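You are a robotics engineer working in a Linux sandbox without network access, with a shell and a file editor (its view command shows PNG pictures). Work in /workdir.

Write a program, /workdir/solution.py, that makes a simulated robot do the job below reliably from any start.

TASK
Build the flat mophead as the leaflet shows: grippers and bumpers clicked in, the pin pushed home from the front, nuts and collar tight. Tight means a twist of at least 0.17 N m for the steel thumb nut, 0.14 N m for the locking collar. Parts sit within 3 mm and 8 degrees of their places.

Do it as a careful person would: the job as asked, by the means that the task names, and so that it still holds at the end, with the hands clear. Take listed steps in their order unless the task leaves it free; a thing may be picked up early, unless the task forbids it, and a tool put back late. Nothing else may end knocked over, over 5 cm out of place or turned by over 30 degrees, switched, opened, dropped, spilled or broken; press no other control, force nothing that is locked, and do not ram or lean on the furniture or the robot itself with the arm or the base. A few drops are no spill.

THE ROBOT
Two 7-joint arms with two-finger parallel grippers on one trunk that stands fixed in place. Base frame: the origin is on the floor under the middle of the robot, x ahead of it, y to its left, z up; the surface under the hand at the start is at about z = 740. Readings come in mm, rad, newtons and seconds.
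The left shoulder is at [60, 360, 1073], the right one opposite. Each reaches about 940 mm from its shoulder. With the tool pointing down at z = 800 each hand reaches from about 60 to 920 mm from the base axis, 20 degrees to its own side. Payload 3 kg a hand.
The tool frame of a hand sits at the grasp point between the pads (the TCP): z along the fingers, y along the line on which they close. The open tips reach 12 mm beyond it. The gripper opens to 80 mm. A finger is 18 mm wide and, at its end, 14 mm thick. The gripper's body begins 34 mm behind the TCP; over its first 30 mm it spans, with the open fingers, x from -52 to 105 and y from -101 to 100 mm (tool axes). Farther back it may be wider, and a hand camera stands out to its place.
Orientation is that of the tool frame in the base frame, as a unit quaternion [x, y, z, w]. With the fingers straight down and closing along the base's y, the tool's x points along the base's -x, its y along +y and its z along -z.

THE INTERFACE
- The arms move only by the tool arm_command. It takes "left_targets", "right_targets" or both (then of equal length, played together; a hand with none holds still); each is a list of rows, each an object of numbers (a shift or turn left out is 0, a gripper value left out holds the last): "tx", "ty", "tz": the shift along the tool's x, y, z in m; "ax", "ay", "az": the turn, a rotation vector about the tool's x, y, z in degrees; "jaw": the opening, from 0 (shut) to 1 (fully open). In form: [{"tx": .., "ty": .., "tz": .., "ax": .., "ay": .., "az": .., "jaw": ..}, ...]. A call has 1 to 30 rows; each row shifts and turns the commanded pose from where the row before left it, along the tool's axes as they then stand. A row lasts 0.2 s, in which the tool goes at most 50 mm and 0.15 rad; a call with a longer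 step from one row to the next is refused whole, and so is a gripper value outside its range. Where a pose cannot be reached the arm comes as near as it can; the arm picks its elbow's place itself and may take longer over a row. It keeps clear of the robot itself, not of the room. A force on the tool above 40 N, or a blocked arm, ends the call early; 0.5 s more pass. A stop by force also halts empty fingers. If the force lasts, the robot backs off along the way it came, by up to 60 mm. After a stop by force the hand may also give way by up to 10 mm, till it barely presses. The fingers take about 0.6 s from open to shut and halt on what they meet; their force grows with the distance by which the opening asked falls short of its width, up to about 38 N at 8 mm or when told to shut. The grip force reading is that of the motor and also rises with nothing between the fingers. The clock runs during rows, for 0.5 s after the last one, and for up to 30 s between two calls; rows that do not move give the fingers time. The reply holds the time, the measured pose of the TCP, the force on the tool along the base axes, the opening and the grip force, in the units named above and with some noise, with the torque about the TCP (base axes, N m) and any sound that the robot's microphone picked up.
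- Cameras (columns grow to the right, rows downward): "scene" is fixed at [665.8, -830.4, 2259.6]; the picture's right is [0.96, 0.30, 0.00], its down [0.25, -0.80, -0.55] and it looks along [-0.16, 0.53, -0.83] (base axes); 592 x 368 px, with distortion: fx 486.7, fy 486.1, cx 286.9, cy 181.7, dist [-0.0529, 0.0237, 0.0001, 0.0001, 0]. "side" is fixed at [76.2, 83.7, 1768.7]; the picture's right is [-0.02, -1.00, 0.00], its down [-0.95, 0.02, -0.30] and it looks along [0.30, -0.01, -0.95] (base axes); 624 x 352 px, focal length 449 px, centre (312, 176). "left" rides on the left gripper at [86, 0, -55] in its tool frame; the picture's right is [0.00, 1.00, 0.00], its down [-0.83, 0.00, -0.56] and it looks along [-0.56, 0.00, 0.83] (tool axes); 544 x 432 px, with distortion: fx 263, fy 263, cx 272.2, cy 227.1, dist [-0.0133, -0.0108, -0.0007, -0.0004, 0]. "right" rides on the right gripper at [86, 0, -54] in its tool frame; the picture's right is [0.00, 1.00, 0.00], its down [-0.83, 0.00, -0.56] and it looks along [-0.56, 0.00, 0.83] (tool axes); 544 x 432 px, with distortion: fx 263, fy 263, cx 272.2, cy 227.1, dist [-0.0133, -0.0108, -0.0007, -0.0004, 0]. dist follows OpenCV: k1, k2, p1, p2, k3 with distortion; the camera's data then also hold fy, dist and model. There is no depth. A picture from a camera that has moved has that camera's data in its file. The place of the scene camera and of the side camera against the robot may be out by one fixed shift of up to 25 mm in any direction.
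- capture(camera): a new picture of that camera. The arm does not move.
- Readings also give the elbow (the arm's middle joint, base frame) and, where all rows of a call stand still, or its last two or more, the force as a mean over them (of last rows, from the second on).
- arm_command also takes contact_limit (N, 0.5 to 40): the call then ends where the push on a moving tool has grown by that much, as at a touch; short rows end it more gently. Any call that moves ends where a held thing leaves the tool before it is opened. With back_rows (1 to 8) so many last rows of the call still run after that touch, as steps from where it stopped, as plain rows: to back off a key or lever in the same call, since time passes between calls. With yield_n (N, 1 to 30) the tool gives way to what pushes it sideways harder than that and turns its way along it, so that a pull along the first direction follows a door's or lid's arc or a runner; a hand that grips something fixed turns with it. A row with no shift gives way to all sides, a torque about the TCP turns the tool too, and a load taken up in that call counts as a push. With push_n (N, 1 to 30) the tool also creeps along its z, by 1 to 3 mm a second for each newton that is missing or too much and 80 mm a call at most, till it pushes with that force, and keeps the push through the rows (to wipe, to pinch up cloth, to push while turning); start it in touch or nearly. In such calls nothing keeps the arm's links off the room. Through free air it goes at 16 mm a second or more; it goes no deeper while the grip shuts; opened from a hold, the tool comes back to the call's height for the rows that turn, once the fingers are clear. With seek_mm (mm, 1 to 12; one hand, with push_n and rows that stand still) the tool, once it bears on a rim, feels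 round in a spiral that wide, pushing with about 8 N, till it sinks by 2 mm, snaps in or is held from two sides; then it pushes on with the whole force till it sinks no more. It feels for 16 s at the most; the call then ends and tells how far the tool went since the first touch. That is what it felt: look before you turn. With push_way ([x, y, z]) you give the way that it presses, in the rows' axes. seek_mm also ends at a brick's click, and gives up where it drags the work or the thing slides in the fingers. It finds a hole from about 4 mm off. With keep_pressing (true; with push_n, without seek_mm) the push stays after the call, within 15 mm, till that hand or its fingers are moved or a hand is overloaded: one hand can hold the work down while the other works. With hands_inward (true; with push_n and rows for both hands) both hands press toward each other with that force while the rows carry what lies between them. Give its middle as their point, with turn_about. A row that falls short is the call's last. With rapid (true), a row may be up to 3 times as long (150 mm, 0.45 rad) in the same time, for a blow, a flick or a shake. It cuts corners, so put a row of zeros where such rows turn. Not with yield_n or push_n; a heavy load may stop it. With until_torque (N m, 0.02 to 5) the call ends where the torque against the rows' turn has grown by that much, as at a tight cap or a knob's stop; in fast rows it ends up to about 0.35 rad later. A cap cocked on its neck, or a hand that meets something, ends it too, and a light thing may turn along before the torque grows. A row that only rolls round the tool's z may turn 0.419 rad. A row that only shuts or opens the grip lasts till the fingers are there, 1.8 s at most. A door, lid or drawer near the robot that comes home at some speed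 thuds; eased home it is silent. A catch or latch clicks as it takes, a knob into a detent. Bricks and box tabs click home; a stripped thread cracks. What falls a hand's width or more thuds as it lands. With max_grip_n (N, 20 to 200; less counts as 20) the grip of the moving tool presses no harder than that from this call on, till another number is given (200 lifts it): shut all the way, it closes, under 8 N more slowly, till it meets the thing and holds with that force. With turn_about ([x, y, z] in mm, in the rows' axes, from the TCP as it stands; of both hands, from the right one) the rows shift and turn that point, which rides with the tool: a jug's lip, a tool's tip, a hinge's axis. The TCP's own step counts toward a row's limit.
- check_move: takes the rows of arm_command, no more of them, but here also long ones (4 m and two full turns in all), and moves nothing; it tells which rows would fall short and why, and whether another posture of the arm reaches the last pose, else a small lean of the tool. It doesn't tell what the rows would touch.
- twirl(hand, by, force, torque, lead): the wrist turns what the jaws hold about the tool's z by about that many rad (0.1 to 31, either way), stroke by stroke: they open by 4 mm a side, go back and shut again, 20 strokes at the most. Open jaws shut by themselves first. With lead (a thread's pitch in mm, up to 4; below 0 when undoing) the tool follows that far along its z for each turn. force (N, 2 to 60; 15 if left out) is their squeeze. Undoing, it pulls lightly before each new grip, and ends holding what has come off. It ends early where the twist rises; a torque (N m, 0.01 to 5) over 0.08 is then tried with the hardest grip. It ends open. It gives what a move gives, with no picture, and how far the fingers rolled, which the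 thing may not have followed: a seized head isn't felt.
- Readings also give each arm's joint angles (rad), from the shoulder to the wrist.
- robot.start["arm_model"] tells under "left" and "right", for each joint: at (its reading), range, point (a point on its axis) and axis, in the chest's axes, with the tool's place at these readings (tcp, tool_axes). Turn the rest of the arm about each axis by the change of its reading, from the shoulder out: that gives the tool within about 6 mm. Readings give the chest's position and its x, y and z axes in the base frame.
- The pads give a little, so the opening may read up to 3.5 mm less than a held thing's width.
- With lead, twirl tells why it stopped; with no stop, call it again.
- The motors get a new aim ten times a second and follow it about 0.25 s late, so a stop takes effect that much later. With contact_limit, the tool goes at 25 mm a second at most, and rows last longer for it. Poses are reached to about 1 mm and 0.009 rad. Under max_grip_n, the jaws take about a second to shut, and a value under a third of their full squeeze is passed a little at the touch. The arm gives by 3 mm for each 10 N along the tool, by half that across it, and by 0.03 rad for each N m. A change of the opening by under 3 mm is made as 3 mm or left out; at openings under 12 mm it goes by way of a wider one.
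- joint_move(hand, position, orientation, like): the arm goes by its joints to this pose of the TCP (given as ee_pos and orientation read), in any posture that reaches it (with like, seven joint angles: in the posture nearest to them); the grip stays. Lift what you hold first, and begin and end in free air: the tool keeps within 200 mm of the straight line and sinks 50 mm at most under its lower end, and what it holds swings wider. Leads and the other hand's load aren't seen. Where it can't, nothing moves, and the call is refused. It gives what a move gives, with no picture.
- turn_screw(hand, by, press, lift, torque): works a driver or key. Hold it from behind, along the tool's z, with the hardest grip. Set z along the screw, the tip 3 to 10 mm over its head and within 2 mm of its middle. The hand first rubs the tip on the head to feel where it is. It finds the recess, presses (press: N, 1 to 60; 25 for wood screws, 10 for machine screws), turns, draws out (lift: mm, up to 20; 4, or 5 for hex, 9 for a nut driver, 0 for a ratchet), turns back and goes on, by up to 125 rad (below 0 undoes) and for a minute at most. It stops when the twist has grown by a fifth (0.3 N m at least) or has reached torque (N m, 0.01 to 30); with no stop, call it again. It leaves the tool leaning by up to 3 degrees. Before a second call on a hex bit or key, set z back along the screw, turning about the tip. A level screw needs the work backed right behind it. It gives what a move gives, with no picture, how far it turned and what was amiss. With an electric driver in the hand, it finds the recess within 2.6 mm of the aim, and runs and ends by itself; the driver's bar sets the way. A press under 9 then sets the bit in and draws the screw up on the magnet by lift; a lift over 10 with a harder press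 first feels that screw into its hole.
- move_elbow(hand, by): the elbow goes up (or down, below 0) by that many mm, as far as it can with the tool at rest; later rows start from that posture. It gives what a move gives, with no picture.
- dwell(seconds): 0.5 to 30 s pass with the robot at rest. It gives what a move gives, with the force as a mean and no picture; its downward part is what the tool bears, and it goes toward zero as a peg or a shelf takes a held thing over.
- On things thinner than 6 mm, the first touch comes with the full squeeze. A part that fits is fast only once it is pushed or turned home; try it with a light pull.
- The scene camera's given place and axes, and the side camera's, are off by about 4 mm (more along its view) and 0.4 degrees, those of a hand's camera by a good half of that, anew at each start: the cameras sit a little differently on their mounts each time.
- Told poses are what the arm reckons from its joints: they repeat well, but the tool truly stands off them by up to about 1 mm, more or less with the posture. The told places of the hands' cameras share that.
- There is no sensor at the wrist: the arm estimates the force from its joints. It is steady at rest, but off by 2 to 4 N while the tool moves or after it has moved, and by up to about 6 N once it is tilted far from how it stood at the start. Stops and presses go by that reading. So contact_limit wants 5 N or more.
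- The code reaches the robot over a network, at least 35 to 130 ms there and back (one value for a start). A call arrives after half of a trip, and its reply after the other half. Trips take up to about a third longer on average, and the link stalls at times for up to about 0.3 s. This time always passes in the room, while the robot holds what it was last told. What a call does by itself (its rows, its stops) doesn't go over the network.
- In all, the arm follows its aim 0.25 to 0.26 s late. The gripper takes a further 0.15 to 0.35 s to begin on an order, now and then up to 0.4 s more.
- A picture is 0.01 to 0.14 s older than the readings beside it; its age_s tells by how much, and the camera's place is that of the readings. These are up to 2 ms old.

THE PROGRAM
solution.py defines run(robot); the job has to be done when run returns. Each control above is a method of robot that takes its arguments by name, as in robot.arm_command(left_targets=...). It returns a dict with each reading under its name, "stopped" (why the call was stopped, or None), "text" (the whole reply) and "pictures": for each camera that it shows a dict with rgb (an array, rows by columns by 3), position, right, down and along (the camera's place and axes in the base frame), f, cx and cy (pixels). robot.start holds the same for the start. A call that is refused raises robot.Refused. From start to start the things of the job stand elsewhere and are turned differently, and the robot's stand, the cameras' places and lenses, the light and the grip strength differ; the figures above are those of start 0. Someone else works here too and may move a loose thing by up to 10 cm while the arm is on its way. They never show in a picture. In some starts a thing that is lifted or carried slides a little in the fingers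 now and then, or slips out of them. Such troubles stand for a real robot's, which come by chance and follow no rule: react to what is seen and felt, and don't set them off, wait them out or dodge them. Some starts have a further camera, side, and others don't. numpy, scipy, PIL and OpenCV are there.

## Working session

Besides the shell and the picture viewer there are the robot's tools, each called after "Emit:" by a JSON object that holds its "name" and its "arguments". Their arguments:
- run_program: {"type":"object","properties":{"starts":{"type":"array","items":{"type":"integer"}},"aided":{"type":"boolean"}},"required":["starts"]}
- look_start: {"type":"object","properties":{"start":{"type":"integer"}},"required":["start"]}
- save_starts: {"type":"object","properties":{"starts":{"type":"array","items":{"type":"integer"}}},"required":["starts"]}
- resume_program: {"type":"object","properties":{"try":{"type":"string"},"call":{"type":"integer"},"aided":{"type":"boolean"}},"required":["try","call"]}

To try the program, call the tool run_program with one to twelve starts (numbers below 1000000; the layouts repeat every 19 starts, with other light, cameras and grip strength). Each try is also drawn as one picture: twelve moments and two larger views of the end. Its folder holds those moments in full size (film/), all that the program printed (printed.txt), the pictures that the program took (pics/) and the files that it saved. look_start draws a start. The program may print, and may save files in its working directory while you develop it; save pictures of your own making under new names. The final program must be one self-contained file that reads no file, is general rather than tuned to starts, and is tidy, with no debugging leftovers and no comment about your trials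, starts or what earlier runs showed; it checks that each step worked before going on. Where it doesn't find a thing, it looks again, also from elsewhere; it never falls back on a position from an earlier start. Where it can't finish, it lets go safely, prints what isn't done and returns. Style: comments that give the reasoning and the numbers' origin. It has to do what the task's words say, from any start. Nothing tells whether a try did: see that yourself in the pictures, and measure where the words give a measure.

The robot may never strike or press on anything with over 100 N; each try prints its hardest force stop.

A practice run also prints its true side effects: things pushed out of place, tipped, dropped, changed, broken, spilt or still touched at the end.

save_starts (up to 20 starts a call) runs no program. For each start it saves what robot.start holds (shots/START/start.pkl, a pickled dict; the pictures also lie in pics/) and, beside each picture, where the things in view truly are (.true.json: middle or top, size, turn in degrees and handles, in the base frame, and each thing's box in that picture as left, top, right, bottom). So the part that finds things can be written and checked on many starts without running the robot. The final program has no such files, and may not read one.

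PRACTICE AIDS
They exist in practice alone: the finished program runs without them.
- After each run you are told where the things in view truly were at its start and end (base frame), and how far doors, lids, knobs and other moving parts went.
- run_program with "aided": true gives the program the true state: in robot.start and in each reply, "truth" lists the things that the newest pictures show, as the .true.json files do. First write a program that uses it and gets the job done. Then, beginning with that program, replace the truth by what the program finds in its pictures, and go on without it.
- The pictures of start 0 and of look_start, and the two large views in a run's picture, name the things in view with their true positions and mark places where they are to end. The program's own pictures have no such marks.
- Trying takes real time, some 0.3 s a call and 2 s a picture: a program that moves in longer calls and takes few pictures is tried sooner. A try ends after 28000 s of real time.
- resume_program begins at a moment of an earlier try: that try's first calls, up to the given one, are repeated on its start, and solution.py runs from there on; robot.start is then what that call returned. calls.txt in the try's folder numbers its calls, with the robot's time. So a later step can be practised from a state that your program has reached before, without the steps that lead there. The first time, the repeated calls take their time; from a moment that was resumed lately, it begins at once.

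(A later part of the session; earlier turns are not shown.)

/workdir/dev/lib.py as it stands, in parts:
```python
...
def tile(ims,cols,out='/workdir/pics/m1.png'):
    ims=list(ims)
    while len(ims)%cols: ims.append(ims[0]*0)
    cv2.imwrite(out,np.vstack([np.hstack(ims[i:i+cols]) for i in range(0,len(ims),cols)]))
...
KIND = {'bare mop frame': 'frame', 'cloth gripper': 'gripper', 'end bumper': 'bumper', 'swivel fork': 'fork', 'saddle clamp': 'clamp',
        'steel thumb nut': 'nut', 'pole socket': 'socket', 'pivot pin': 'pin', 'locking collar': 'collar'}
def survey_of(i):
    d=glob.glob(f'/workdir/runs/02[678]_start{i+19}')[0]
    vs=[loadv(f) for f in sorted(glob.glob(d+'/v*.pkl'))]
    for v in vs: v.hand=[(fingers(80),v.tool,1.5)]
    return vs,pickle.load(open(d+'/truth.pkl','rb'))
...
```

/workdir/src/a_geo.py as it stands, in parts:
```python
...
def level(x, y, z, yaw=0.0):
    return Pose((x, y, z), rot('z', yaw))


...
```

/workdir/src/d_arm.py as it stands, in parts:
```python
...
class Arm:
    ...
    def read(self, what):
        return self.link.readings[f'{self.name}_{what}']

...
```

```bash
cd /workdir; cat dev/lib.py; echo ------; cat dev/u6.py; echo ------; cat exp/common.py; echo -----; cat exp/s1.py; cat dev/build.sh
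```

```text
import sys,glob,pickle,os,json
for _f in sorted(glob.glob('/workdir/src/[a-w]_*.py')): exec(compile(open(_f).read(),_f,'exec'))
def overlay(v,fits,size=330,pad=12,name='',box=None):
    items=[(e,f.pose) for f in fits for e in f.edges if e.view is v]
    if box is None:
        px=np.vstack([v.project(P(e.points)) for e,P in items]) if items else np.array([[0,0],v.size])
        lo=np.maximum(px.min(0)-pad,0).astype(int); hi=np.minimum(px.max(0)+pad,v.size).astype(int)
    else: lo,hi=np.array(box[:2]),np.array(box[2:])
    scale=size/max(hi-lo)
    im=(255*(v.rgb[lo[1]:hi[1],lo[0]:hi[0],::-1]/255.)**0.7).astype(np.uint8)
    im=cv2.resize(im,None,fx=scale,fy=scale,interpolation=cv2.INTER_CUBIC)
    for e,P in items:
        for p,w in zip(v.project(P(e.points)),e.weight*(np.abs(e.misses(P))<1)):
            q=(p-lo+0.5)*scale-0.5; cv2.circle(im,tuple((q*4).round().astype(int)),4,(0,255,0) if w>0.3 else (0,0,255),-1,cv2.LINE_AA,2)
    im=cv2.rotate(im,cv2.ROTATE_180); o=np.zeros((size+2,size+2,3),np.uint8); o[:im.shape[0],:im.shape[1]]=im
    cv2.putText(o,name,(3,12),0,0.45,(255,255,255),1)
    return o
def tile(ims,cols,out='/workdir/pics/m1.png'):
    ims=list(ims)
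    while len(ims)%cols: ims.append(ims[0]*0)
    cv2.imwrite(out,np.vstack([np.hstack(ims[i:i+cols]) for i in range(0,len(ims),cols)]))
class FakeRobot:
    def __init__(s,i): s.start=pickle.load(open(f'/workdir/shots/{i}/start.pkl','rb'))
np.set_printoptions(precision=2, suppress=True, linewidth=200)
def loadv(f):
    rgb,p,R,focal,centre,dist,tp,tR=pickle.load(open(f,'rb'))
    v=View(dict(rgb=rgb,position=p,right=R[:,0],down=R[:,1],along=R[:,2],f=focal[0],fy=focal[1],cx=centre[0],cy=centre[1],dist=dist))
    v.tool=Pose(tp,tR); return v
def crops(files,box=(172,230,372,400),size=420,cols=3,gamma=0.7):
    ims=[]
    for f in files:
        v=loadv(f); im=(255*(v.rgb[box[1]:box[3],box[0]:box[2],::-1]/255.)**gamma).astype(np.uint8)
        s=size/im.shape[1]; im=cv2.rotate(cv2.resize(im,None,fx=s,fy=s,interpolation=cv2.INTER_CUBIC),cv2.ROTATE_180)
        cv2.putText(im,os.path.basename(f)[:-4],(3,12),0,0.45,(255,255,255),1); ims.append(im)
    tile(ims,cols)
KIND = {'bare mop frame': 'frame', 'cloth gripper': 'gripper', 'end bumper': 'bumper', 'swivel fork': 'fork', 'saddle clamp': 'clamp',
        'steel thumb nut': 'nut', 'pole socket': 'socket', 'pivot pin': 'pin', 'locking collar': 'collar'}
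def survey_of(i):
    d=glob.glob(f'/workdir/runs/02[678]_start{i+19}')[0]
    vs=[loadv(f) for f in sorted(glob.glob(d+'/v*.pkl'))]
    for v in vs: v.hand=[(fingers(80),v.tool,1.5)]
    return vs,pickle.load(open(d+'/truth.pkl','rb'))
def tint_of(vs):
    Q=mesh(np.arange(330,700,8),np.arange(-400,400,8),[740])
    return np.median(np.vstack([v.sample('log',v.project(Q[v.shows(Q)])[None])[0] for v in vs]),0)
def tinted(i):
    vs,T=survey_of(i)
    for grp in (vs[:4],vs[4:]):
        t=tint_of(grp)
        for v in grp: v.tint=t
    return vs,T
------
exec(open('/workdir/dev/lib.py').read())
import time,warnings; warnings.simplefilter('ignore')
stats={}
for i in eval(sys.argv[1]):
    vs,T=tinted(i); t0=time.time()
    S=Search(vs,740)
    pts=mesh(XS,YS,[740]); gs=[]
    for k,v in enumerate(vs):
        px=v.project(pts); L=v.sample('log',px.reshape(len(XS),-1,2))[...,2]
        L[(S.at(k,px)==HIDDEN).reshape(L.shape)]=np.nan
        gs.append(L)
    gs=np.array(gs)
    gy=np.nanmedian(np.abs(gs[:,:,4:]-gs[:,:,:-4]),0); gx=np.nanmedian(np.abs(gs[:,4:]-gs[:,:-4]),0)
    py=np.nan_to_num(np.nanpercentile(gy[(XS>480)&(XS<780)],25,axis=0)); px_=np.nan_to_num(np.nanpercentile(gx[:,np.abs(YS)<400],25,axis=1))
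    y=YS[2:-2]; x=XS[2:-2]
    l=(py*(y>0)).argmax(); r=(py*(y<0)).argmax(); f=(px_*(x<600)).argmax()
    within=((XS>x[f]+5)[:,None]&(YS<y[l]-8)&(YS>y[r]+5))
    sc,fr=S.bar(S.plan(TONES[1:],8)*within,380,90,np.arange(-180,0,2),True)
    frame=fr@level(0,45,0); ff=fit_shape(S.near(frame.p),SHAPES['frame'],frame,(4,4,1,0,0,1.5),(),(8,5,3,2,2))
    S.explain(SHAPES['frame'],ff.pose)
    sl,leaf=S.bar(S.plan(TONES[1:],0)*within,420,16,np.arange(-120,-60,1.5),False)
    S.explain(SHAPES['leaflet'],leaf,5)
    within&=(XS<leaf.p[0]+150)[:,None]
    for tone,kinds,least in (('black',['socket'],150),('green',['fork'],400),('yellow',['bumper'],400),('blue',['gripper'],200),('red',['collar','pin'],80),('grey',['clamp','nut'],100)):
        for blob in S.blobs(tone,within,least):
            c=blob.mean(0); t=min(T,key=lambda t:norm(np.subtract(t['centre'][:2],c))); true=KIND.get(t['name'],t['name']) if norm(np.subtract(t['centre'][:2],c))<25 else 'none'
            res=[(k,*S.identify(k,blob,rests_of(k))) for k in kinds]
            for k,fit,like in res:
                mid=fit.pose({'pin':(7.5,0,0),'socket':(0,0,47.7)}.get(k,(0,0,0)))
                dy=wrap(fit.pose.yaw-t['yaw']-90*(k in('pin','bumper')),180 if k in('fork','socket','bumper') else 360)*(k not in ROUND)
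                stats.setdefault((k,true),[]).append((fit.share,like,bore_shows(S.near(fit.pose.p+(0,0,10)) or vs,k,fit.pose),norm(mid[:2]-t['centre'][:2]),abs(dy),len(blob)*6.25,i))
            k,fit,like=max(res,key=lambda r:r[1].share+r[2])
            if k==true: S.explain(SHAPES[k],fit.pose)
    print(i,round(time.time()-t0,1),end='; ',flush=True)
pickle.dump(stats,open(f'/tmp/stats{sys.argv[2]}.pkl','wb'))
------


import pickle
np.set_printoptions(precision=2, suppress=True, linewidth=200)
KIND = {'bare mop frame': 'frame', 'cloth gripper': 'gripper', 'end bumper': 'bumper', 'swivel fork': 'fork', 'saddle clamp': 'clamp',
        'steel thumb nut': 'nut', 'pole socket': 'socket', 'pivot pin': 'pin', 'locking collar': 'collar'}
def extra(rep):
    skip = ('left_', 'right_', 'chest', 'time_s', 'left joints', 'right joints')
    return ' | '.join(l for l in rep['text'].split('\n') if not l.startswith(skip + ('stops so far',)))
def truths(rep):
    t = rep.get('truth') or []
    if isinstance(t, dict): t = t.get('things', [])
    return t
def true_poses(rep, kind):
    out = []
    for t in truths(rep):
        if KIND.get(t['name'], t['name']) == kind: out.append(level(t['centre'][0], t['centre'][1], 740, t['yaw']))
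    return out
def say(tag, arm, rep):
    print(f"{tag}: t{rep['time_s']} {arm.pose} F{arm.force} M{np.array(arm.read('moment'))} w{arm.width} g{arm.read('gripper_force')} {extra(rep)[:150]}")
N = [0]
def keep(view, name):
    N[0] += 1
    pickle.dump((view.rgb, view.camera.p, view.camera.R, view.focal, view.centre, view.dist, view.tool.p, view.tool.R), open(f'v{N[0]:03d}_{name}.pkl', 'wb'))
def setup(robot):
    link = Link(robot); L, R = Arm(link, 'left'), Arm(link, 'right')
    for a in (L, R):
        pic = robot.start.get('pictures', {}).get(a.name) if robot.start['time_s'] == 0 else None
        if pic is None:
            a.fix = Pose(*pickle.load(open(f'/workdir/exp/fix_{START}.pkl', 'rb'))[a.name])
        else:
            a.fix, share = camera_fix(a.view_of(pic), a.width)
    return link, L, R
def jump(arm, pose, tag='jump'):
    q = arm.solve(pose)
    if q is None: raise Trouble(f'no IK {pose}')
    rep = arm.posture(pose, q)
    if tag: say(tag, arm, rep); print('    dq', arm.joints - q)
    return rep
def pick(arm, kind, rough, grip, opening, slack=(4, 4, 1, 0, 0, 6), squeeze=None):
    """grip: tool pose in the part's axes"""
    jump(arm, (rough @ grip).raised(45), None)
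    arm.jaw(opening)
    v = arm.look(); keep(v, kind)
    f = fit_shape([v], SHAPES[kind], rough, slack)
    print(kind, rough, f.pose, round(f.share, 2), f.count, f.spread)
    grasp = f.pose.at_height(740) @ grip
    arm.line(grasp.raised(15)); 
    say('down', arm, arm.line(grasp, rest=1))
    say('shut', arm, arm.jaw(0, **({'max_grip_n': squeeze} if squeeze else {})))
    v = arm.look(); keep(v, 'held0')
    f = fit_shape([v], SHAPES[kind], f.pose, (2, 2, 1, 0.3, 0.3, 3 if slack[5] else 0))
    inhand = v.tool.inv @ f.pose
    print('in hand', inhand, round(f.share, 2), f.count, f.spread)
    arm.line(grasp.raised(90))
    return inhand
def hover_fit(arm, kind, inhand, frame, extra_solids=()):
    v = arm.look(); keep(v, 'hover')
    held = v.tool @ inhand
    ff = fit_shape([v], SHAPES['frame'], frame, (3, 3, 1.5, 0.3, 0.3, 1), [(SHAPES[kind], held)] + [(s, frame @ p) for s, p in extra_solids])
    fh = fit_shape([v], SHAPES[kind], held, (1, 1, 0.5, 0.5, 0.5, 1))
    print('frame', ff.pose, round(ff.share, 2), ff.count, ff.spread, 'held', inhand.to(v.tool.inv @ fh.pose), round(fh.share, 2), fh.count, fh.spread)
    return ff.pose, v.tool.inv @ fh.pose
def after(arm, kind, frame, seat):
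    v = arm.look(); keep(v, 'after')
    f = fit_shape([v], SHAPES[kind], frame @ seat, (2, 2, 3, 1, 1, 2))
    ff = fit_shape([v], SHAPES['frame'], frame, (3, 3, 1.5, 0.3, 0.3, 1), [(SHAPES[kind], f.pose)])
    print('after', ff.pose.inv @ f.pose, round(f.share, 2), f.spread, ff.pose)
    return ff.pose
def options(arm, rough, grips, seats, frame):
    best = None
    for g in grips:
        for s in seats:
            a, b = arm.solve(rough @ g), arm.solve(frame @ s @ g)
            if a is None or b is None: continue
            cost = abs(wrap((rough @ g).yaw)) + 2 * abs(wrap((frame @ s @ g).yaw))
            if best is None or cost < best[0]: best = (cost, g, s)
    return best[1], best[2]
def mount(arm, kind, rough, grips, seats, frame, opening, above, push, slack=(4, 4, 1, 0, 0, 6), built=(), release=45):
    grip, seat = options(arm, rough, grips, seats, frame)
    inhand = pick(arm, kind, rough, grip, opening, slack)
    goal = frame @ seat @ inhand.inv
    jump(arm, goal.raised(above + 60), None)
    frame, _ = hover_fit(arm, kind, inhand, frame, built)
    goal = frame.at_height(740) @ seat @ inhand.inv
    arm.line(goal.raised(above + 12), rest=1)
    frame, inhand = hover_fit(arm, kind, inhand, frame, built)
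    frame = level(*frame.p[:2], 740, frame.yaw)
    goal = frame @ seat @ inhand.inv
    print('goal', goal)
    arm.line(goal.raised(above + 4), stride=3)
    say('touch', arm, arm.line(goal.raised(-4), stride=1.5, contact_limit=5))
    if arm.pose.p[2] > goal.p[2] + 2.5: say('seek', arm, arm.rows([STILL] * 10, push_n=push, seek_mm=4))
    else: say('push', arm, arm.rows([STILL] * 8, push_n=push))
    v = arm.look(); keep(v, 'pushed')
    arm.jaw(release)
    arm.line(arm.pose.raised(45))
    frame = after(arm, kind, frame, seat)
    arm.line(arm.pose.raised(60))
    return level(*frame.p[:2], 740, frame.yaw)
def park(arm):
    jump(arm, downward((400, 450 * arm.side, 1020), 20 * arm.side), None)

_call = Link.call
def _logged(self, control, **kw):
    rep = _call(self, control, **kw)
    if rep['stopped'] and ('limit' in rep['stopped'] or 'blocked' in rep['stopped']): print('!!', control, rep.get('time_s'), rep['stopped'][:110])
    return rep
Link.call = _logged
def lying(x, y, heading, z=7.2, pitch=6):
    return Pose((x, y, 740 + z), rot('z', heading) @ rot('y', pitch))
def jump2(arm, pose, tag=None):
    b = np.degrees(np.arctan2(*(pose.p - 200 * pose.R[:, 2] - arm.pivots[0])[1::-1]))
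    q = arm.solve(pose, 0, [np.radians(-arm.side * b), 0.4, 0, 2.2, -1.9, 0.6, -0.5])
    if q is None: raise Trouble(f'no IK {pose}')
    rep = arm.posture(pose, q)
    if tag: say(tag, arm, rep); print('    dq', arm.joints - q)
def park(arm):
    jump(arm, downward((420, 370 * arm.side, 1020), 0), None)
-----
def run(robot):
    link, L, R = setup(robot)
    for a in (L, R): jump(a, downward((440, 370 * a.side, 1035), 0, -20), None)
    truth = []
    for a in (L, R):
        for x, y in ((440, 370), (440, 125), (670, 125), (670, 370)):
            pose = downward((x, y * a.side, 1035), 0, -20)
            if (x, y) != (440, 370): jump(a, pose, None)
            v = a.look(); keep(v, a.name)
            for t in truths(link.readings):
                if not any(u['name'] == t['name'] and norm(np.subtract(u['centre'], t['centre'])) < 5 for u in truth): truth.append(t)
        jump(a, downward((440, 370 * a.side, 1035), 0, -20), None)
    pickle.dump(truth, open('truth.pkl', 'wb'))
    print(len(truth))
#!/bin/bash
# usage: build.sh exp/file.py  -> solution.py = src a..c + exp/common.py + file
cd /workdir; cat src/a_geo.py src/b_vis.py src/c_find.py src/d_arm.py exp/common.py "$1" > solution.py; python3 -m py_compile solution.py
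```

```bash
cd /workdir; for f in e4 e5 e6 e7 e8 e9 e10 e11 e12 e13 e14 e15; do echo "## $f"; cat exp/$f.py; done
```

```text
## e4
START = 11
def run(robot):
    link, L, R = setup(robot)
    frame = true_poses(robot.start, 'frame')[0]
    park(R)
    yaw = wrap(frame.yaw + 90, 180)
    for g, (s, t) in zip(true_poses(robot.start, 'gripper'), CORNERS):
        frame = mount(L, 'gripper', level(*g.p, yaw), [downward((0, 0, 18))], [level(s * RING_X, t * RING_Y, PLATE, 90)], frame, 50, 4, 25, (4, 4, 1, 0, 0, 0))
    for b in sorted(true_poses(robot.start, 'bumper'), key=lambda p: -p.p[1]):
        arm = L if b.p[1] > 0 else R
        print('==== bumper')
        frame = mount(arm, 'bumper', b, [downward((0, 0, 15), y) for y in (90, -90)], [level(-arm.side * PEG_X, 0, PLATE, y) for y in (0, 180)], frame, 50, 7, 30, release=38)
        park(arm)
    print('==== fork')
    frame = mount(L, 'fork', true_poses(robot.start, 'fork')[0], [downward((0, 0, 39), y) for y in (0, 180)], [level(0, 0, PLATE, y) for y in (0, 180)], frame, 50, 12, 10)
## e5
START = 11
def run(robot):
    link, L, R = setup(robot)
    frame = level(489, 13, 740, -89)
    L.jaw(0)
    for name, at, h in [('b', (-PEG_X, 0), 27), ('g', (-RING_X, RING_Y), 26), ('g', (RING_X, RING_Y), 26), ('g', (RING_X, -RING_Y), 26), ('b', (PEG_X, 0), 27)]:
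        top = downward(frame((*at, h + 12 + 4)), 1)
        jump(L, top.raised(50), None); L.line(top)
        say('touch ' + name, L, L.line(top.raised(-10), stride=1, contact_limit=5))
        for n in (10, 14, 18, 22, 26, 30):
            rep = L.rows([STILL] * 6, push_n=n)
            if 'heard' in rep['text'] or n == 30: say(f'push {n}', L, rep); break
        L.line(top.raised(60))
    built = [(SHAPES['fork'], level(0, 0, PLATE))]
    for c, s in zip([level(613, 186, 740, 28), level(605, 82, 740, -60)], SIDES):
        print('==== clamp')
        frame = mount(L, 'clamp', c, [downward((CLAMP_HOLE * 0, 0, 15), y) for y in (0, 180)], [level(s * (STUD_X - CLAMP_HOLE), 0, BLOCK_TOP - 6, 0 if s > 0 else 180)], frame, 50, 28, 8, built=built)
## e6
START = 11
def run(robot):
    link, L, R = setup(robot)
    frame = level(489, 12.7, 740, -88.7)
    park(L)
    built = [(SHAPES['fork'], level(0, 0, PLATE))]
    frame = mount(R, 'clamp', level(605, 82, 740, -60), [downward((0, 0, 15), y) for y in (0, 180)], [level(-(STUD_X - CLAMP_HOLE), 0, BLOCK_TOP - 6.5, 180)], frame, 50, 28, 8, built=built)
    built += [(SHAPES['clamp'], level(s * (STUD_X - CLAMP_HOLE), 0, 17.5, 90 - 90 * s)) for s in SIDES]
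    print('==== nut')
    arm = R
    inhand = pick(arm, 'nut', level(400, -122, 740, 0), downward((0, 0, 15)), 45, (4, 4, 1, 0, 0, 0))
    seat = level(STUD_X, 0, STUD_TOP, 90)
    goal = frame @ seat @ inhand.inv
    jump(arm, goal.raised(50), None)
    frame, _ = hover_fit(arm, 'nut', inhand, frame, built)
    arm.line(goal.raised(12), rest=1)
    frame, inhand = hover_fit(arm, 'nut', inhand, frame, built)
    frame = level(*frame.p[:2], 740, frame.yaw)
    goal = frame @ seat @ inhand.inv
    print('goal', goal)
    arm.line(goal.raised(4), stride=3)
    say('touch', arm, arm.line(goal.raised(-18), stride=1, contact_limit=5))
    keep(arm.look(), 'touch')
    print(arm.joints)
    for i in range(4):
        rep = link.call('twirl', hand='right', by=6.3, force=15, torque=0.25, lead=1.5)
        say('twirl', arm, rep); print('   ', extra(rep)); print(arm.joints)
        keep(arm.look(), 'twirl')
## e7
START = 11
def run(robot):
    link, L, R = setup(robot)
    print('L', L.pose)
    frame = level(487, 10, 740, -89)
    arm = R
    def see():
        v = arm.look(); keep(v, 'nut')
        f = fit_shape([v], [Hole('z', (0, 0), 3, (13.7, 13.8)), Round('z', (0, 0), 12, (3, 13.8))], level(488, -54, 776, 0), (2, 2, 2, 0, 0, 0))
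        print('nut', f.pose, f.share, f.spread)
        return f.pose
    n = see()
    arm.line(downward((*n.p[:2], 740 + 34.5 + 15.5), 0), rest=1)
    say('centre', arm, link.readings)
    for i in range(3):
        rep = link.call('twirl', hand='right', by=9, force=10, torque=0.25, lead=0.0)
        say('twirl', arm, rep); print('   ', extra(rep))
        see()
        if rep['stopped']: break
    print(rep['text'])
## e8
START = 11
def run(robot):
    link, L, R = setup(robot)
    arm = R
    def tell():
        rep = link.call('capture', camera='right')
        print('    ', [(t['name'][-5:], t['centre'], t['yaw']) for t in truths(rep) if t['name'][-3:] in ('nut', 'ame')][:2])
    arm.line(downward((487.3, -56, 790), 30), rest=1)
    for shut in (0, 1):
        if shut: arm.jaw(0)
        out = []
        for k in range(8):
            arm.rows([{'az': 3.0}] + [STILL] * 2)
            out.append(arm.read('moment')[2])
        print(shut, out, arm.pose, arm.width, arm.read('gripper_force')); tell()
    for tq in (0.1, 0.15, 0.2, 0.25, 0.3):
        arm.jaw(32); arm.line(downward(arm.pose.p, 20), rest=1); arm.jaw(0)
        m0 = arm.read('moment')[2]
        rep = arm.rows([{'az': 2.0}] * 20, until_torque=tq)
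        print(tq, m0, arm.pose, arm.read('moment')[2], extra(rep)[:100])
    tell()
## e9
START = 11
def run(robot):
    link, L, R = setup(robot)
    arm = R
    arm.line(arm.pose.raised(120))
    frame = level(487, 8, 740, -90)
    built = [(SHAPES['fork'], level(0, 0, PLATE))] + [(SHAPES['clamp'], level(s * (STUD_X - CLAMP_HOLE), 0, 17.5, 90 - 90 * s)) for s in SIDES]
    rough = level(658, -37, 740, -1)
    grip = downward((0, 0, 72), 0)
    inhand = pick(arm, 'socket', rough, grip, 60, (4, 4, 1, 0, 0, 8))
    seat = level(0, 0, PLATE + FORK_FLOOR, 180)
    goal = frame @ seat @ inhand.inv
    jump(arm, goal.raised(70), None)
    fork = frame @ level(0, 0, PLATE)
    for h in (70, 36):
        arm.line(goal.raised(h), rest=1)
        v = arm.look(); keep(v, 'hover')
        fh = fit_shape([v], SHAPES['socket'], v.tool @ inhand, (1, 1, 0.5, 1, 1, 2))
        ff = fit_shape([v], SHAPES['fork'], fork, (3, 3, 1, 1, 0.3, 1), [(SHAPES['socket'], fh.pose)] + [(s, frame @ p) for s, p in built[1:]])
        print('fork', ff.pose, round(ff.share, 2), ff.count, ff.spread, 'held', inhand.to(v.tool.inv @ fh.pose), round(fh.share, 2), fh.count, fh.spread)
        fork = ff.pose; inhand = v.tool.inv @ fh.pose
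        goal = level(*fork.p[:2], 750, fork.yaw) @ level(0, 0, FORK_FLOOR, 180) @ inhand.inv
    print('goal', goal)
    arm.line(goal.raised(30), stride=3)
    say('touch', arm, arm.line(goal.raised(-4), stride=1.5, contact_limit=5))
    keep(arm.look(), 'touch')
    if arm.pose.p[2] > goal.p[2] + 2: say('seek', arm, arm.rows([STILL] * 10, push_n=8, seek_mm=3))
    keep(arm.look(), 'touch')
    arm.jaw(60)
    keep(arm.look(), 'open')
    arm.line(arm.pose.raised(50))
    jump(arm, downward((440, 8, 860), 0, 20))
    keep(arm.look(), 'front')
    jump(arm, downward((420, 8, 800), 0, 30))
    keep(arm.look(), 'front')
## e10
START = 11
def run(robot):
    link, L, R = setup(robot)
    R.line(R.pose.raised(80)); park(R)
    arm = L
    d = np.array([np.cos(np.radians(203)), np.sin(np.radians(203))])
    pin = lying(*(np.array([388, -49]) - 7.5 * d), 203, 7.0)
    above = downward((*pin((-8, 0, 0))[:2], 740 + 60), 23)
    jump(arm, above.raised(100), None); arm.line(above); arm.jaw(40)
    v = arm.look(); keep(v, 'pin')
    f = fit_shape([v], SHAPES['pin'], pin, (4, 4, 1, 0, 2, 6))
    print('pin', f.pose, f.share, f.count, f.spread)
    grasp = downward((*f.pose((-8, 0, 0))[:2], 740 + 14.5), f.pose.yaw + 180)
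    say('down', arm, arm.line(grasp, rest=1)); say('shut', arm, arm.jaw(0))
    v = arm.look(); keep(v, 'held')
    f = fit_shape([v], SHAPES['pin'], f.pose, (2, 2, 1, 0, 2, 3))
    print('pin', f.pose, f.share, f.count, f.spread); inhand = v.tool.inv @ f.pose
    arm.line(grasp.raised(150))
    spot = downward((450, 300, 740 + 14.5), 0)
    jump(arm, spot.raised(100), None); arm.line(spot.raised(4))
    say('set', arm, arm.line(spot.raised(-3), stride=1, contact_limit=5))
    pin = arm.pose @ inhand
    arm.jaw(40); arm.line(spot.raised(45))
    v = arm.look(); keep(v, 'pin')
    f = fit_shape([v], SHAPES['pin'], pin, (3, 3, 1, 0, 2, 6))
    print('pin', pin, f.pose, f.share, f.count, f.spread); pin = f.pose
    grasp = downward((*pin((-15.5, 0, 0))[:2], 740 + 16.5), pin.yaw + 180, -40)
    arm.line(grasp.raised(40), rest=1)
    v = arm.look(); keep(v, 'pin')
    f = fit_shape([v], SHAPES['pin'], pin, (3, 3, 1, 0, 2, 6))
    print('pin', f.pose, f.share, f.count, f.spread); pin = f.pose
    grasp = downward((*pin((-16.5, 0, 0))[:2], 740 + 16.5), pin.yaw + 180, -40)
    arm.line(grasp.raised(6))
    say('down', arm, arm.line(grasp.raised(-4), stride=1, contact_limit=5))
    arm.line(arm.pose.raised(1.2), rest=1)
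    say('shut', arm, arm.jaw(0))
    v = arm.look(); keep(v, 'held')
    f = fit_shape([v], SHAPES['pin'], pin, (2, 2, 1, 0, 2, 3))
    inhand = v.tool.inv @ f.pose
    print('pin', f.pose, f.share, f.count, f.spread, inhand.p, turn_of(inhand.R))
    arm.line(arm.pose.raised(150))
    v = arm.look(); keep(v, 'lifted')
    f = fit_shape([v], SHAPES['pin'], v.tool @ inhand, (2, 2, 1, 0, 2, 3))
    print('lifted', inhand.to(v.tool.inv @ f.pose), f.share)
    frame = level(487, 8, 740, -90)
    seat = level(0, -CHEEK, PLATE + FORK_HOLE, 90)
    goal = frame @ seat @ Pose((-70, 0, 0)) @ inhand.inv
    jump2(arm, goal.raised(140), 'flip')
    arm.line(goal, rest=1)
    v = arm.look(); keep(v, 'before')
    f = fit_shape([v], SHAPES['pin'], v.tool @ inhand, (2, 2, 1, 0, 2, 3))
    print('there', inhand.to(v.tool.inv @ f.pose), f.share)
    pickle.dump((inhand.p, inhand.R), open('inhand.pkl', 'wb'))
## e11
START = 11
def run(robot):
    link, L, R = setup(robot)
    arm = L
    inhand = Pose(*pickle.load(open('/workdir/exp/ih.pkl', 'rb')))
    fork = level(486.3, 8, 750, -90)
    seat = level(0, -CHEEK, FORK_HOLE, 90)
    def at(gap): return fork @ seat @ Pose((-gap, 0, 0)) @ inhand.inv
    def tell():
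        rep = link.call('capture', camera='left')
        print('    ', [(t['name'][-5:], t['centre'], t['yaw'], t['tilt']) for t in truths(rep) if t['name'][-3:] in ('pin', 'ame', 'ket', 'ork')])
    for gap in (52, 42):
        arm.line(at(gap), rest=1)
        v = arm.look(); keep(v, 'before')
        fp = fit_shape([v], SHAPES['pin'], v.tool @ inhand, (1, 1, 0.3, 0, 0.3, 1))
        ff = fit_shape([v], SHAPES['fork'], fork, (2, 2, 1, 0.3, 0.3, 1), [(SHAPES['pin'], fp.pose), (SHAPES['socket'], fork @ level(0, 0, FORK_FLOOR))])
        print('pin', inhand.to(v.tool.inv @ fp.pose), fp.share, 'fork', ff.pose, ff.share, ff.count, ff.spread)
        inhand = v.tool.inv @ fp.pose; fork = level(*ff.pose.p, ff.pose.yaw)
    arm.line(at(36), rest=1)
    def where(): return ((fork @ seat).inv @ arm.pose @ inhand).p
    print(where())
    say('in', arm, arm.line(at(-3), stride=1.5, contact_limit=5)); print(where()); tell(); keep(arm.look(), 'in')
    say('in', arm, arm.line(at(-3), stride=1.5, contact_limit=8)); print(where()); tell(); keep(arm.look(), 'in')
## e12
START = 11
def run(robot):
    link, L, R = setup(robot)
    arm = L
    inhand = Pose(*pickle.load(open('/workdir/exp/ih.pkl', 'rb'))).nudged(np.array([0.8, 0.4, 0.3, 0, 0, 0]))
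    fork = level(487.2, 8.4, 750, -89.8)
    frame = level(487, 8, 740, -90)
    seat = level(0, -CHEEK, FORK_HOLE, 90)
    def at(gap): return fork @ seat @ Pose((-gap, 0, 0)) @ inhand.inv
    def where(): return ((fork @ seat).inv @ arm.pose @ inhand).p
    def tell():
        rep = link.call('capture', camera='left')
        print('    ', where(), [(t['name'][-5:], t['centre'], t['yaw'], t['tilt']) for t in truths(rep) if t['name'][-3:] in ('pin', 'ame', 'ket', 'ork')])
    R.jaw(0)
    press = downward(frame((128, 22, 25 + 12)), 180)
    jump(R, press.raised(120), 'helper'); say('low', R, R.line(press.raised(4)))
    say('touch', R, R.line(press.raised(-4), stride=1.5, contact_limit=5))
    say('press', R, R.rows([STILL] * 8, push_n=30, keep_pressing=True))
    tell()
    way = (inhand.R[:, 0]).tolist()
    for n in (4, 8, 12, 16, 20, 25):
        rep = arm.rows([STILL] * 8, push_n=n, push_way=way)
        say(f'push {n}', arm, rep); print('    R', R.pose, R.force); tell()
        if 'heard' in rep['text']: break
    keep(arm.look(), 'in')
## e13
START = 11
def run(robot):
    link, L, R = setup(robot)
    arm = L
    inhand = Pose(*pickle.load(open('/workdir/exp/ih.pkl', 'rb'))).nudged(np.array([0.8, 0.4, 0.3, 0, 0, 0]))
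    fork = level(487.2, 8.4, 750, -89.8)
    seat = level(0, -CHEEK, FORK_HOLE, 90)
    def where(): return ((fork @ seat).inv @ arm.pose @ inhand).p
    def tell(tag, rep):
        r = link.call('capture', camera='left')
        T = {t['name'][-3:]: t for t in truths(r)}
        print(tag, where(), arm.force, 'pin-fork', np.subtract(T['pin']['centre'], T['ork']['centre']), 'fork', T['ork']['centre'], T['ork']['tilt'], 'sock', T['ket']['tilt'], extra(rep)[:60])
    way = inhand.R[:, 0]
    keep(arm.look(), 'home')
    for d in [-2] * 9 + [2] * 9:
        tell(d, arm.rows([as_row(np.r_[way * d, 0, 0, 0])] + [STILL] * 2))
## e14
START = 11
def run(robot):
    link, L, R = setup(robot)
    inhand = Pose(*pickle.load(open('/workdir/exp/ih.pkl', 'rb')))
    way = inhand.R[:, 0]
    def tell(tag, hand='left'):
        r = link.call('capture', camera=hand)
        print('   ', tag, [(t['name'][-5:], t['centre'], t['yaw'], t['tilt']) for t in truths(r) if t['name'][-3:] in ('pin', 'ame', 'ket', 'ork', 'lar')])
    say('ease', L, L.rows([as_row(np.r_[way * -3, 0, 0, 0])] + [STILL] * 2)); tell('ease')
    L.jaw(30); tell('open')
    L.line(L.pose.moved((-30, 0, 0))); keep(L.look(), 'home'); tell('back')
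    L.line(L.pose.moved((-30, 0, 150)))
    park(L)
    R.line(R.pose.raised(130)); tell('helper off', 'right')
    arm = R
    inhand = pick(arm, 'collar', level(654, -103, 740, 0), downward((0, 0, 19)), 65, (4, 4, 1, 0, 0, 0))
    socket = level(489, 8, 740 + PLATE + FORK_FLOOR, -90)
    goal = socket @ level(0, 0, SOCKET_TOP, 90) @ inhand.inv
    arm.line(arm.pose.at_height(930))
    jump(arm, goal.raised(45), None)
    for h in (45, 12):
        arm.line(goal.raised(h), rest=1)
        v = arm.look(); keep(v, 'hover')
        fh = fit_shape([v], SHAPES['collar'], v.tool @ inhand, (1, 1, 0.5, 1, 1, 0))
        ff = fit_shape([v], SHAPES['socket'], socket, (3, 3, 1, 1, 1, 1), [(SHAPES['collar'], fh.pose), (SHAPES['fork'], socket @ level(0, 0, -FORK_FLOOR))])
        print('socket', ff.pose, ff.pose((0, 0, SOCKET_TOP)), round(ff.share, 2), ff.count, ff.spread, 'held', inhand.to(v.tool.inv @ fh.pose), round(fh.share, 2), fh.count, fh.spread)
        socket = ff.pose; inhand = v.tool.inv @ fh.pose
        goal = level(*socket((0, 0, SOCKET_TOP)), 0) @ inhand.inv
    print('goal', goal)
    arm.line(goal.raised(4), stride=3)
    say('touch', arm, arm.line(goal.raised(-18), stride=1, contact_limit=5)); tell('touch', 'right')
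    keep(arm.look(), 'touch')
    for i in range(8):
        rep = link.call('twirl', hand='right', by=6.3, force=10, torque=0.2, lead=3)
        say('twirl', arm, rep); tell('', 'right')
        keep(arm.look(), 'twirl')
        if rep['stopped']: break
## e15
START = 11
def run(robot):
    link, L, R = setup(robot)
    arm = R
    def tell():
        rep = link.call('capture', camera='right')
        print('    ', [(t['name'][-5:], t['centre'], t['yaw']) for t in truths(rep) if t['name'][-3:] in ('lar', 'ame', 'ket')])
    for tq in (0.2, 0.25, 0.3, 0.4, 0.5, 0.7):
        arm.line(downward((490, 8, 866), 30), rest=1)
        rep = link.call('twirl', hand='right', by=0.6, force=15, torque=tq, lead=3)
        say(f'twirl {tq}', arm, rep)
        tell()
```

View /workdir/start0/pics/000_side.png

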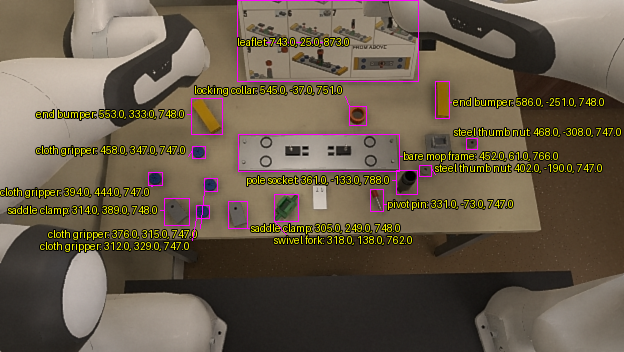

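```bash
cd /workdir; cat > dev/plot.py <<'EOF'
exec(open('/workdir/dev/lib.py').read())
ims=[]
for i in range(19):
    vs,T=survey_of(i)
    im=np.full((250,330,3),255,np.uint8)
    def px(x,y): return int(165-y*0.3),int(250-(x-200)*0.3)
    for t in T:
        k=KIND.get(t['name'],t['name']); c=t['centre']; s=t['size']
        P=level(c[0],c[1],0,t['yaw']); pts=P(np.array([[a*s[0]/2,b*s[1]/2,0] for a,b in((1,1),(1,-1),(-1,-1),(-1,1))]))
        col={'gripper':(255,0,0),'bumper':(0,200,220),'fork':(0,160,0),'socket':(0,0,0),'pin':(0,0,255),'collar':(0,0,160),'nut':(200,0,200),'clamp':(100,100,100)}.get(k,(180,180,180))
        cv2.polylines(im,[np.array([px(*p[:2]) for p in pts])],True,col,1 if col[0]==180 else 2)
    cv2.putText(im,str(i),(3,15),0,0.5,(0,0,0),1); cv2.rectangle(im,(0,0),(329,249),(0,0,0))
    ims.append(im)
    if i==0: print(T[0])
tile(ims,5)
EOF
python3 dev/plot.py
```

```text
{'name': 'bare mop frame', 'centre': [452.0, 61.0, 766.0], 'size': [380.0, 90.0, 52.0], 'yaw': -91.0, 'tilt': 0, 'foot_top_z': [740.0, 791.0]}
```

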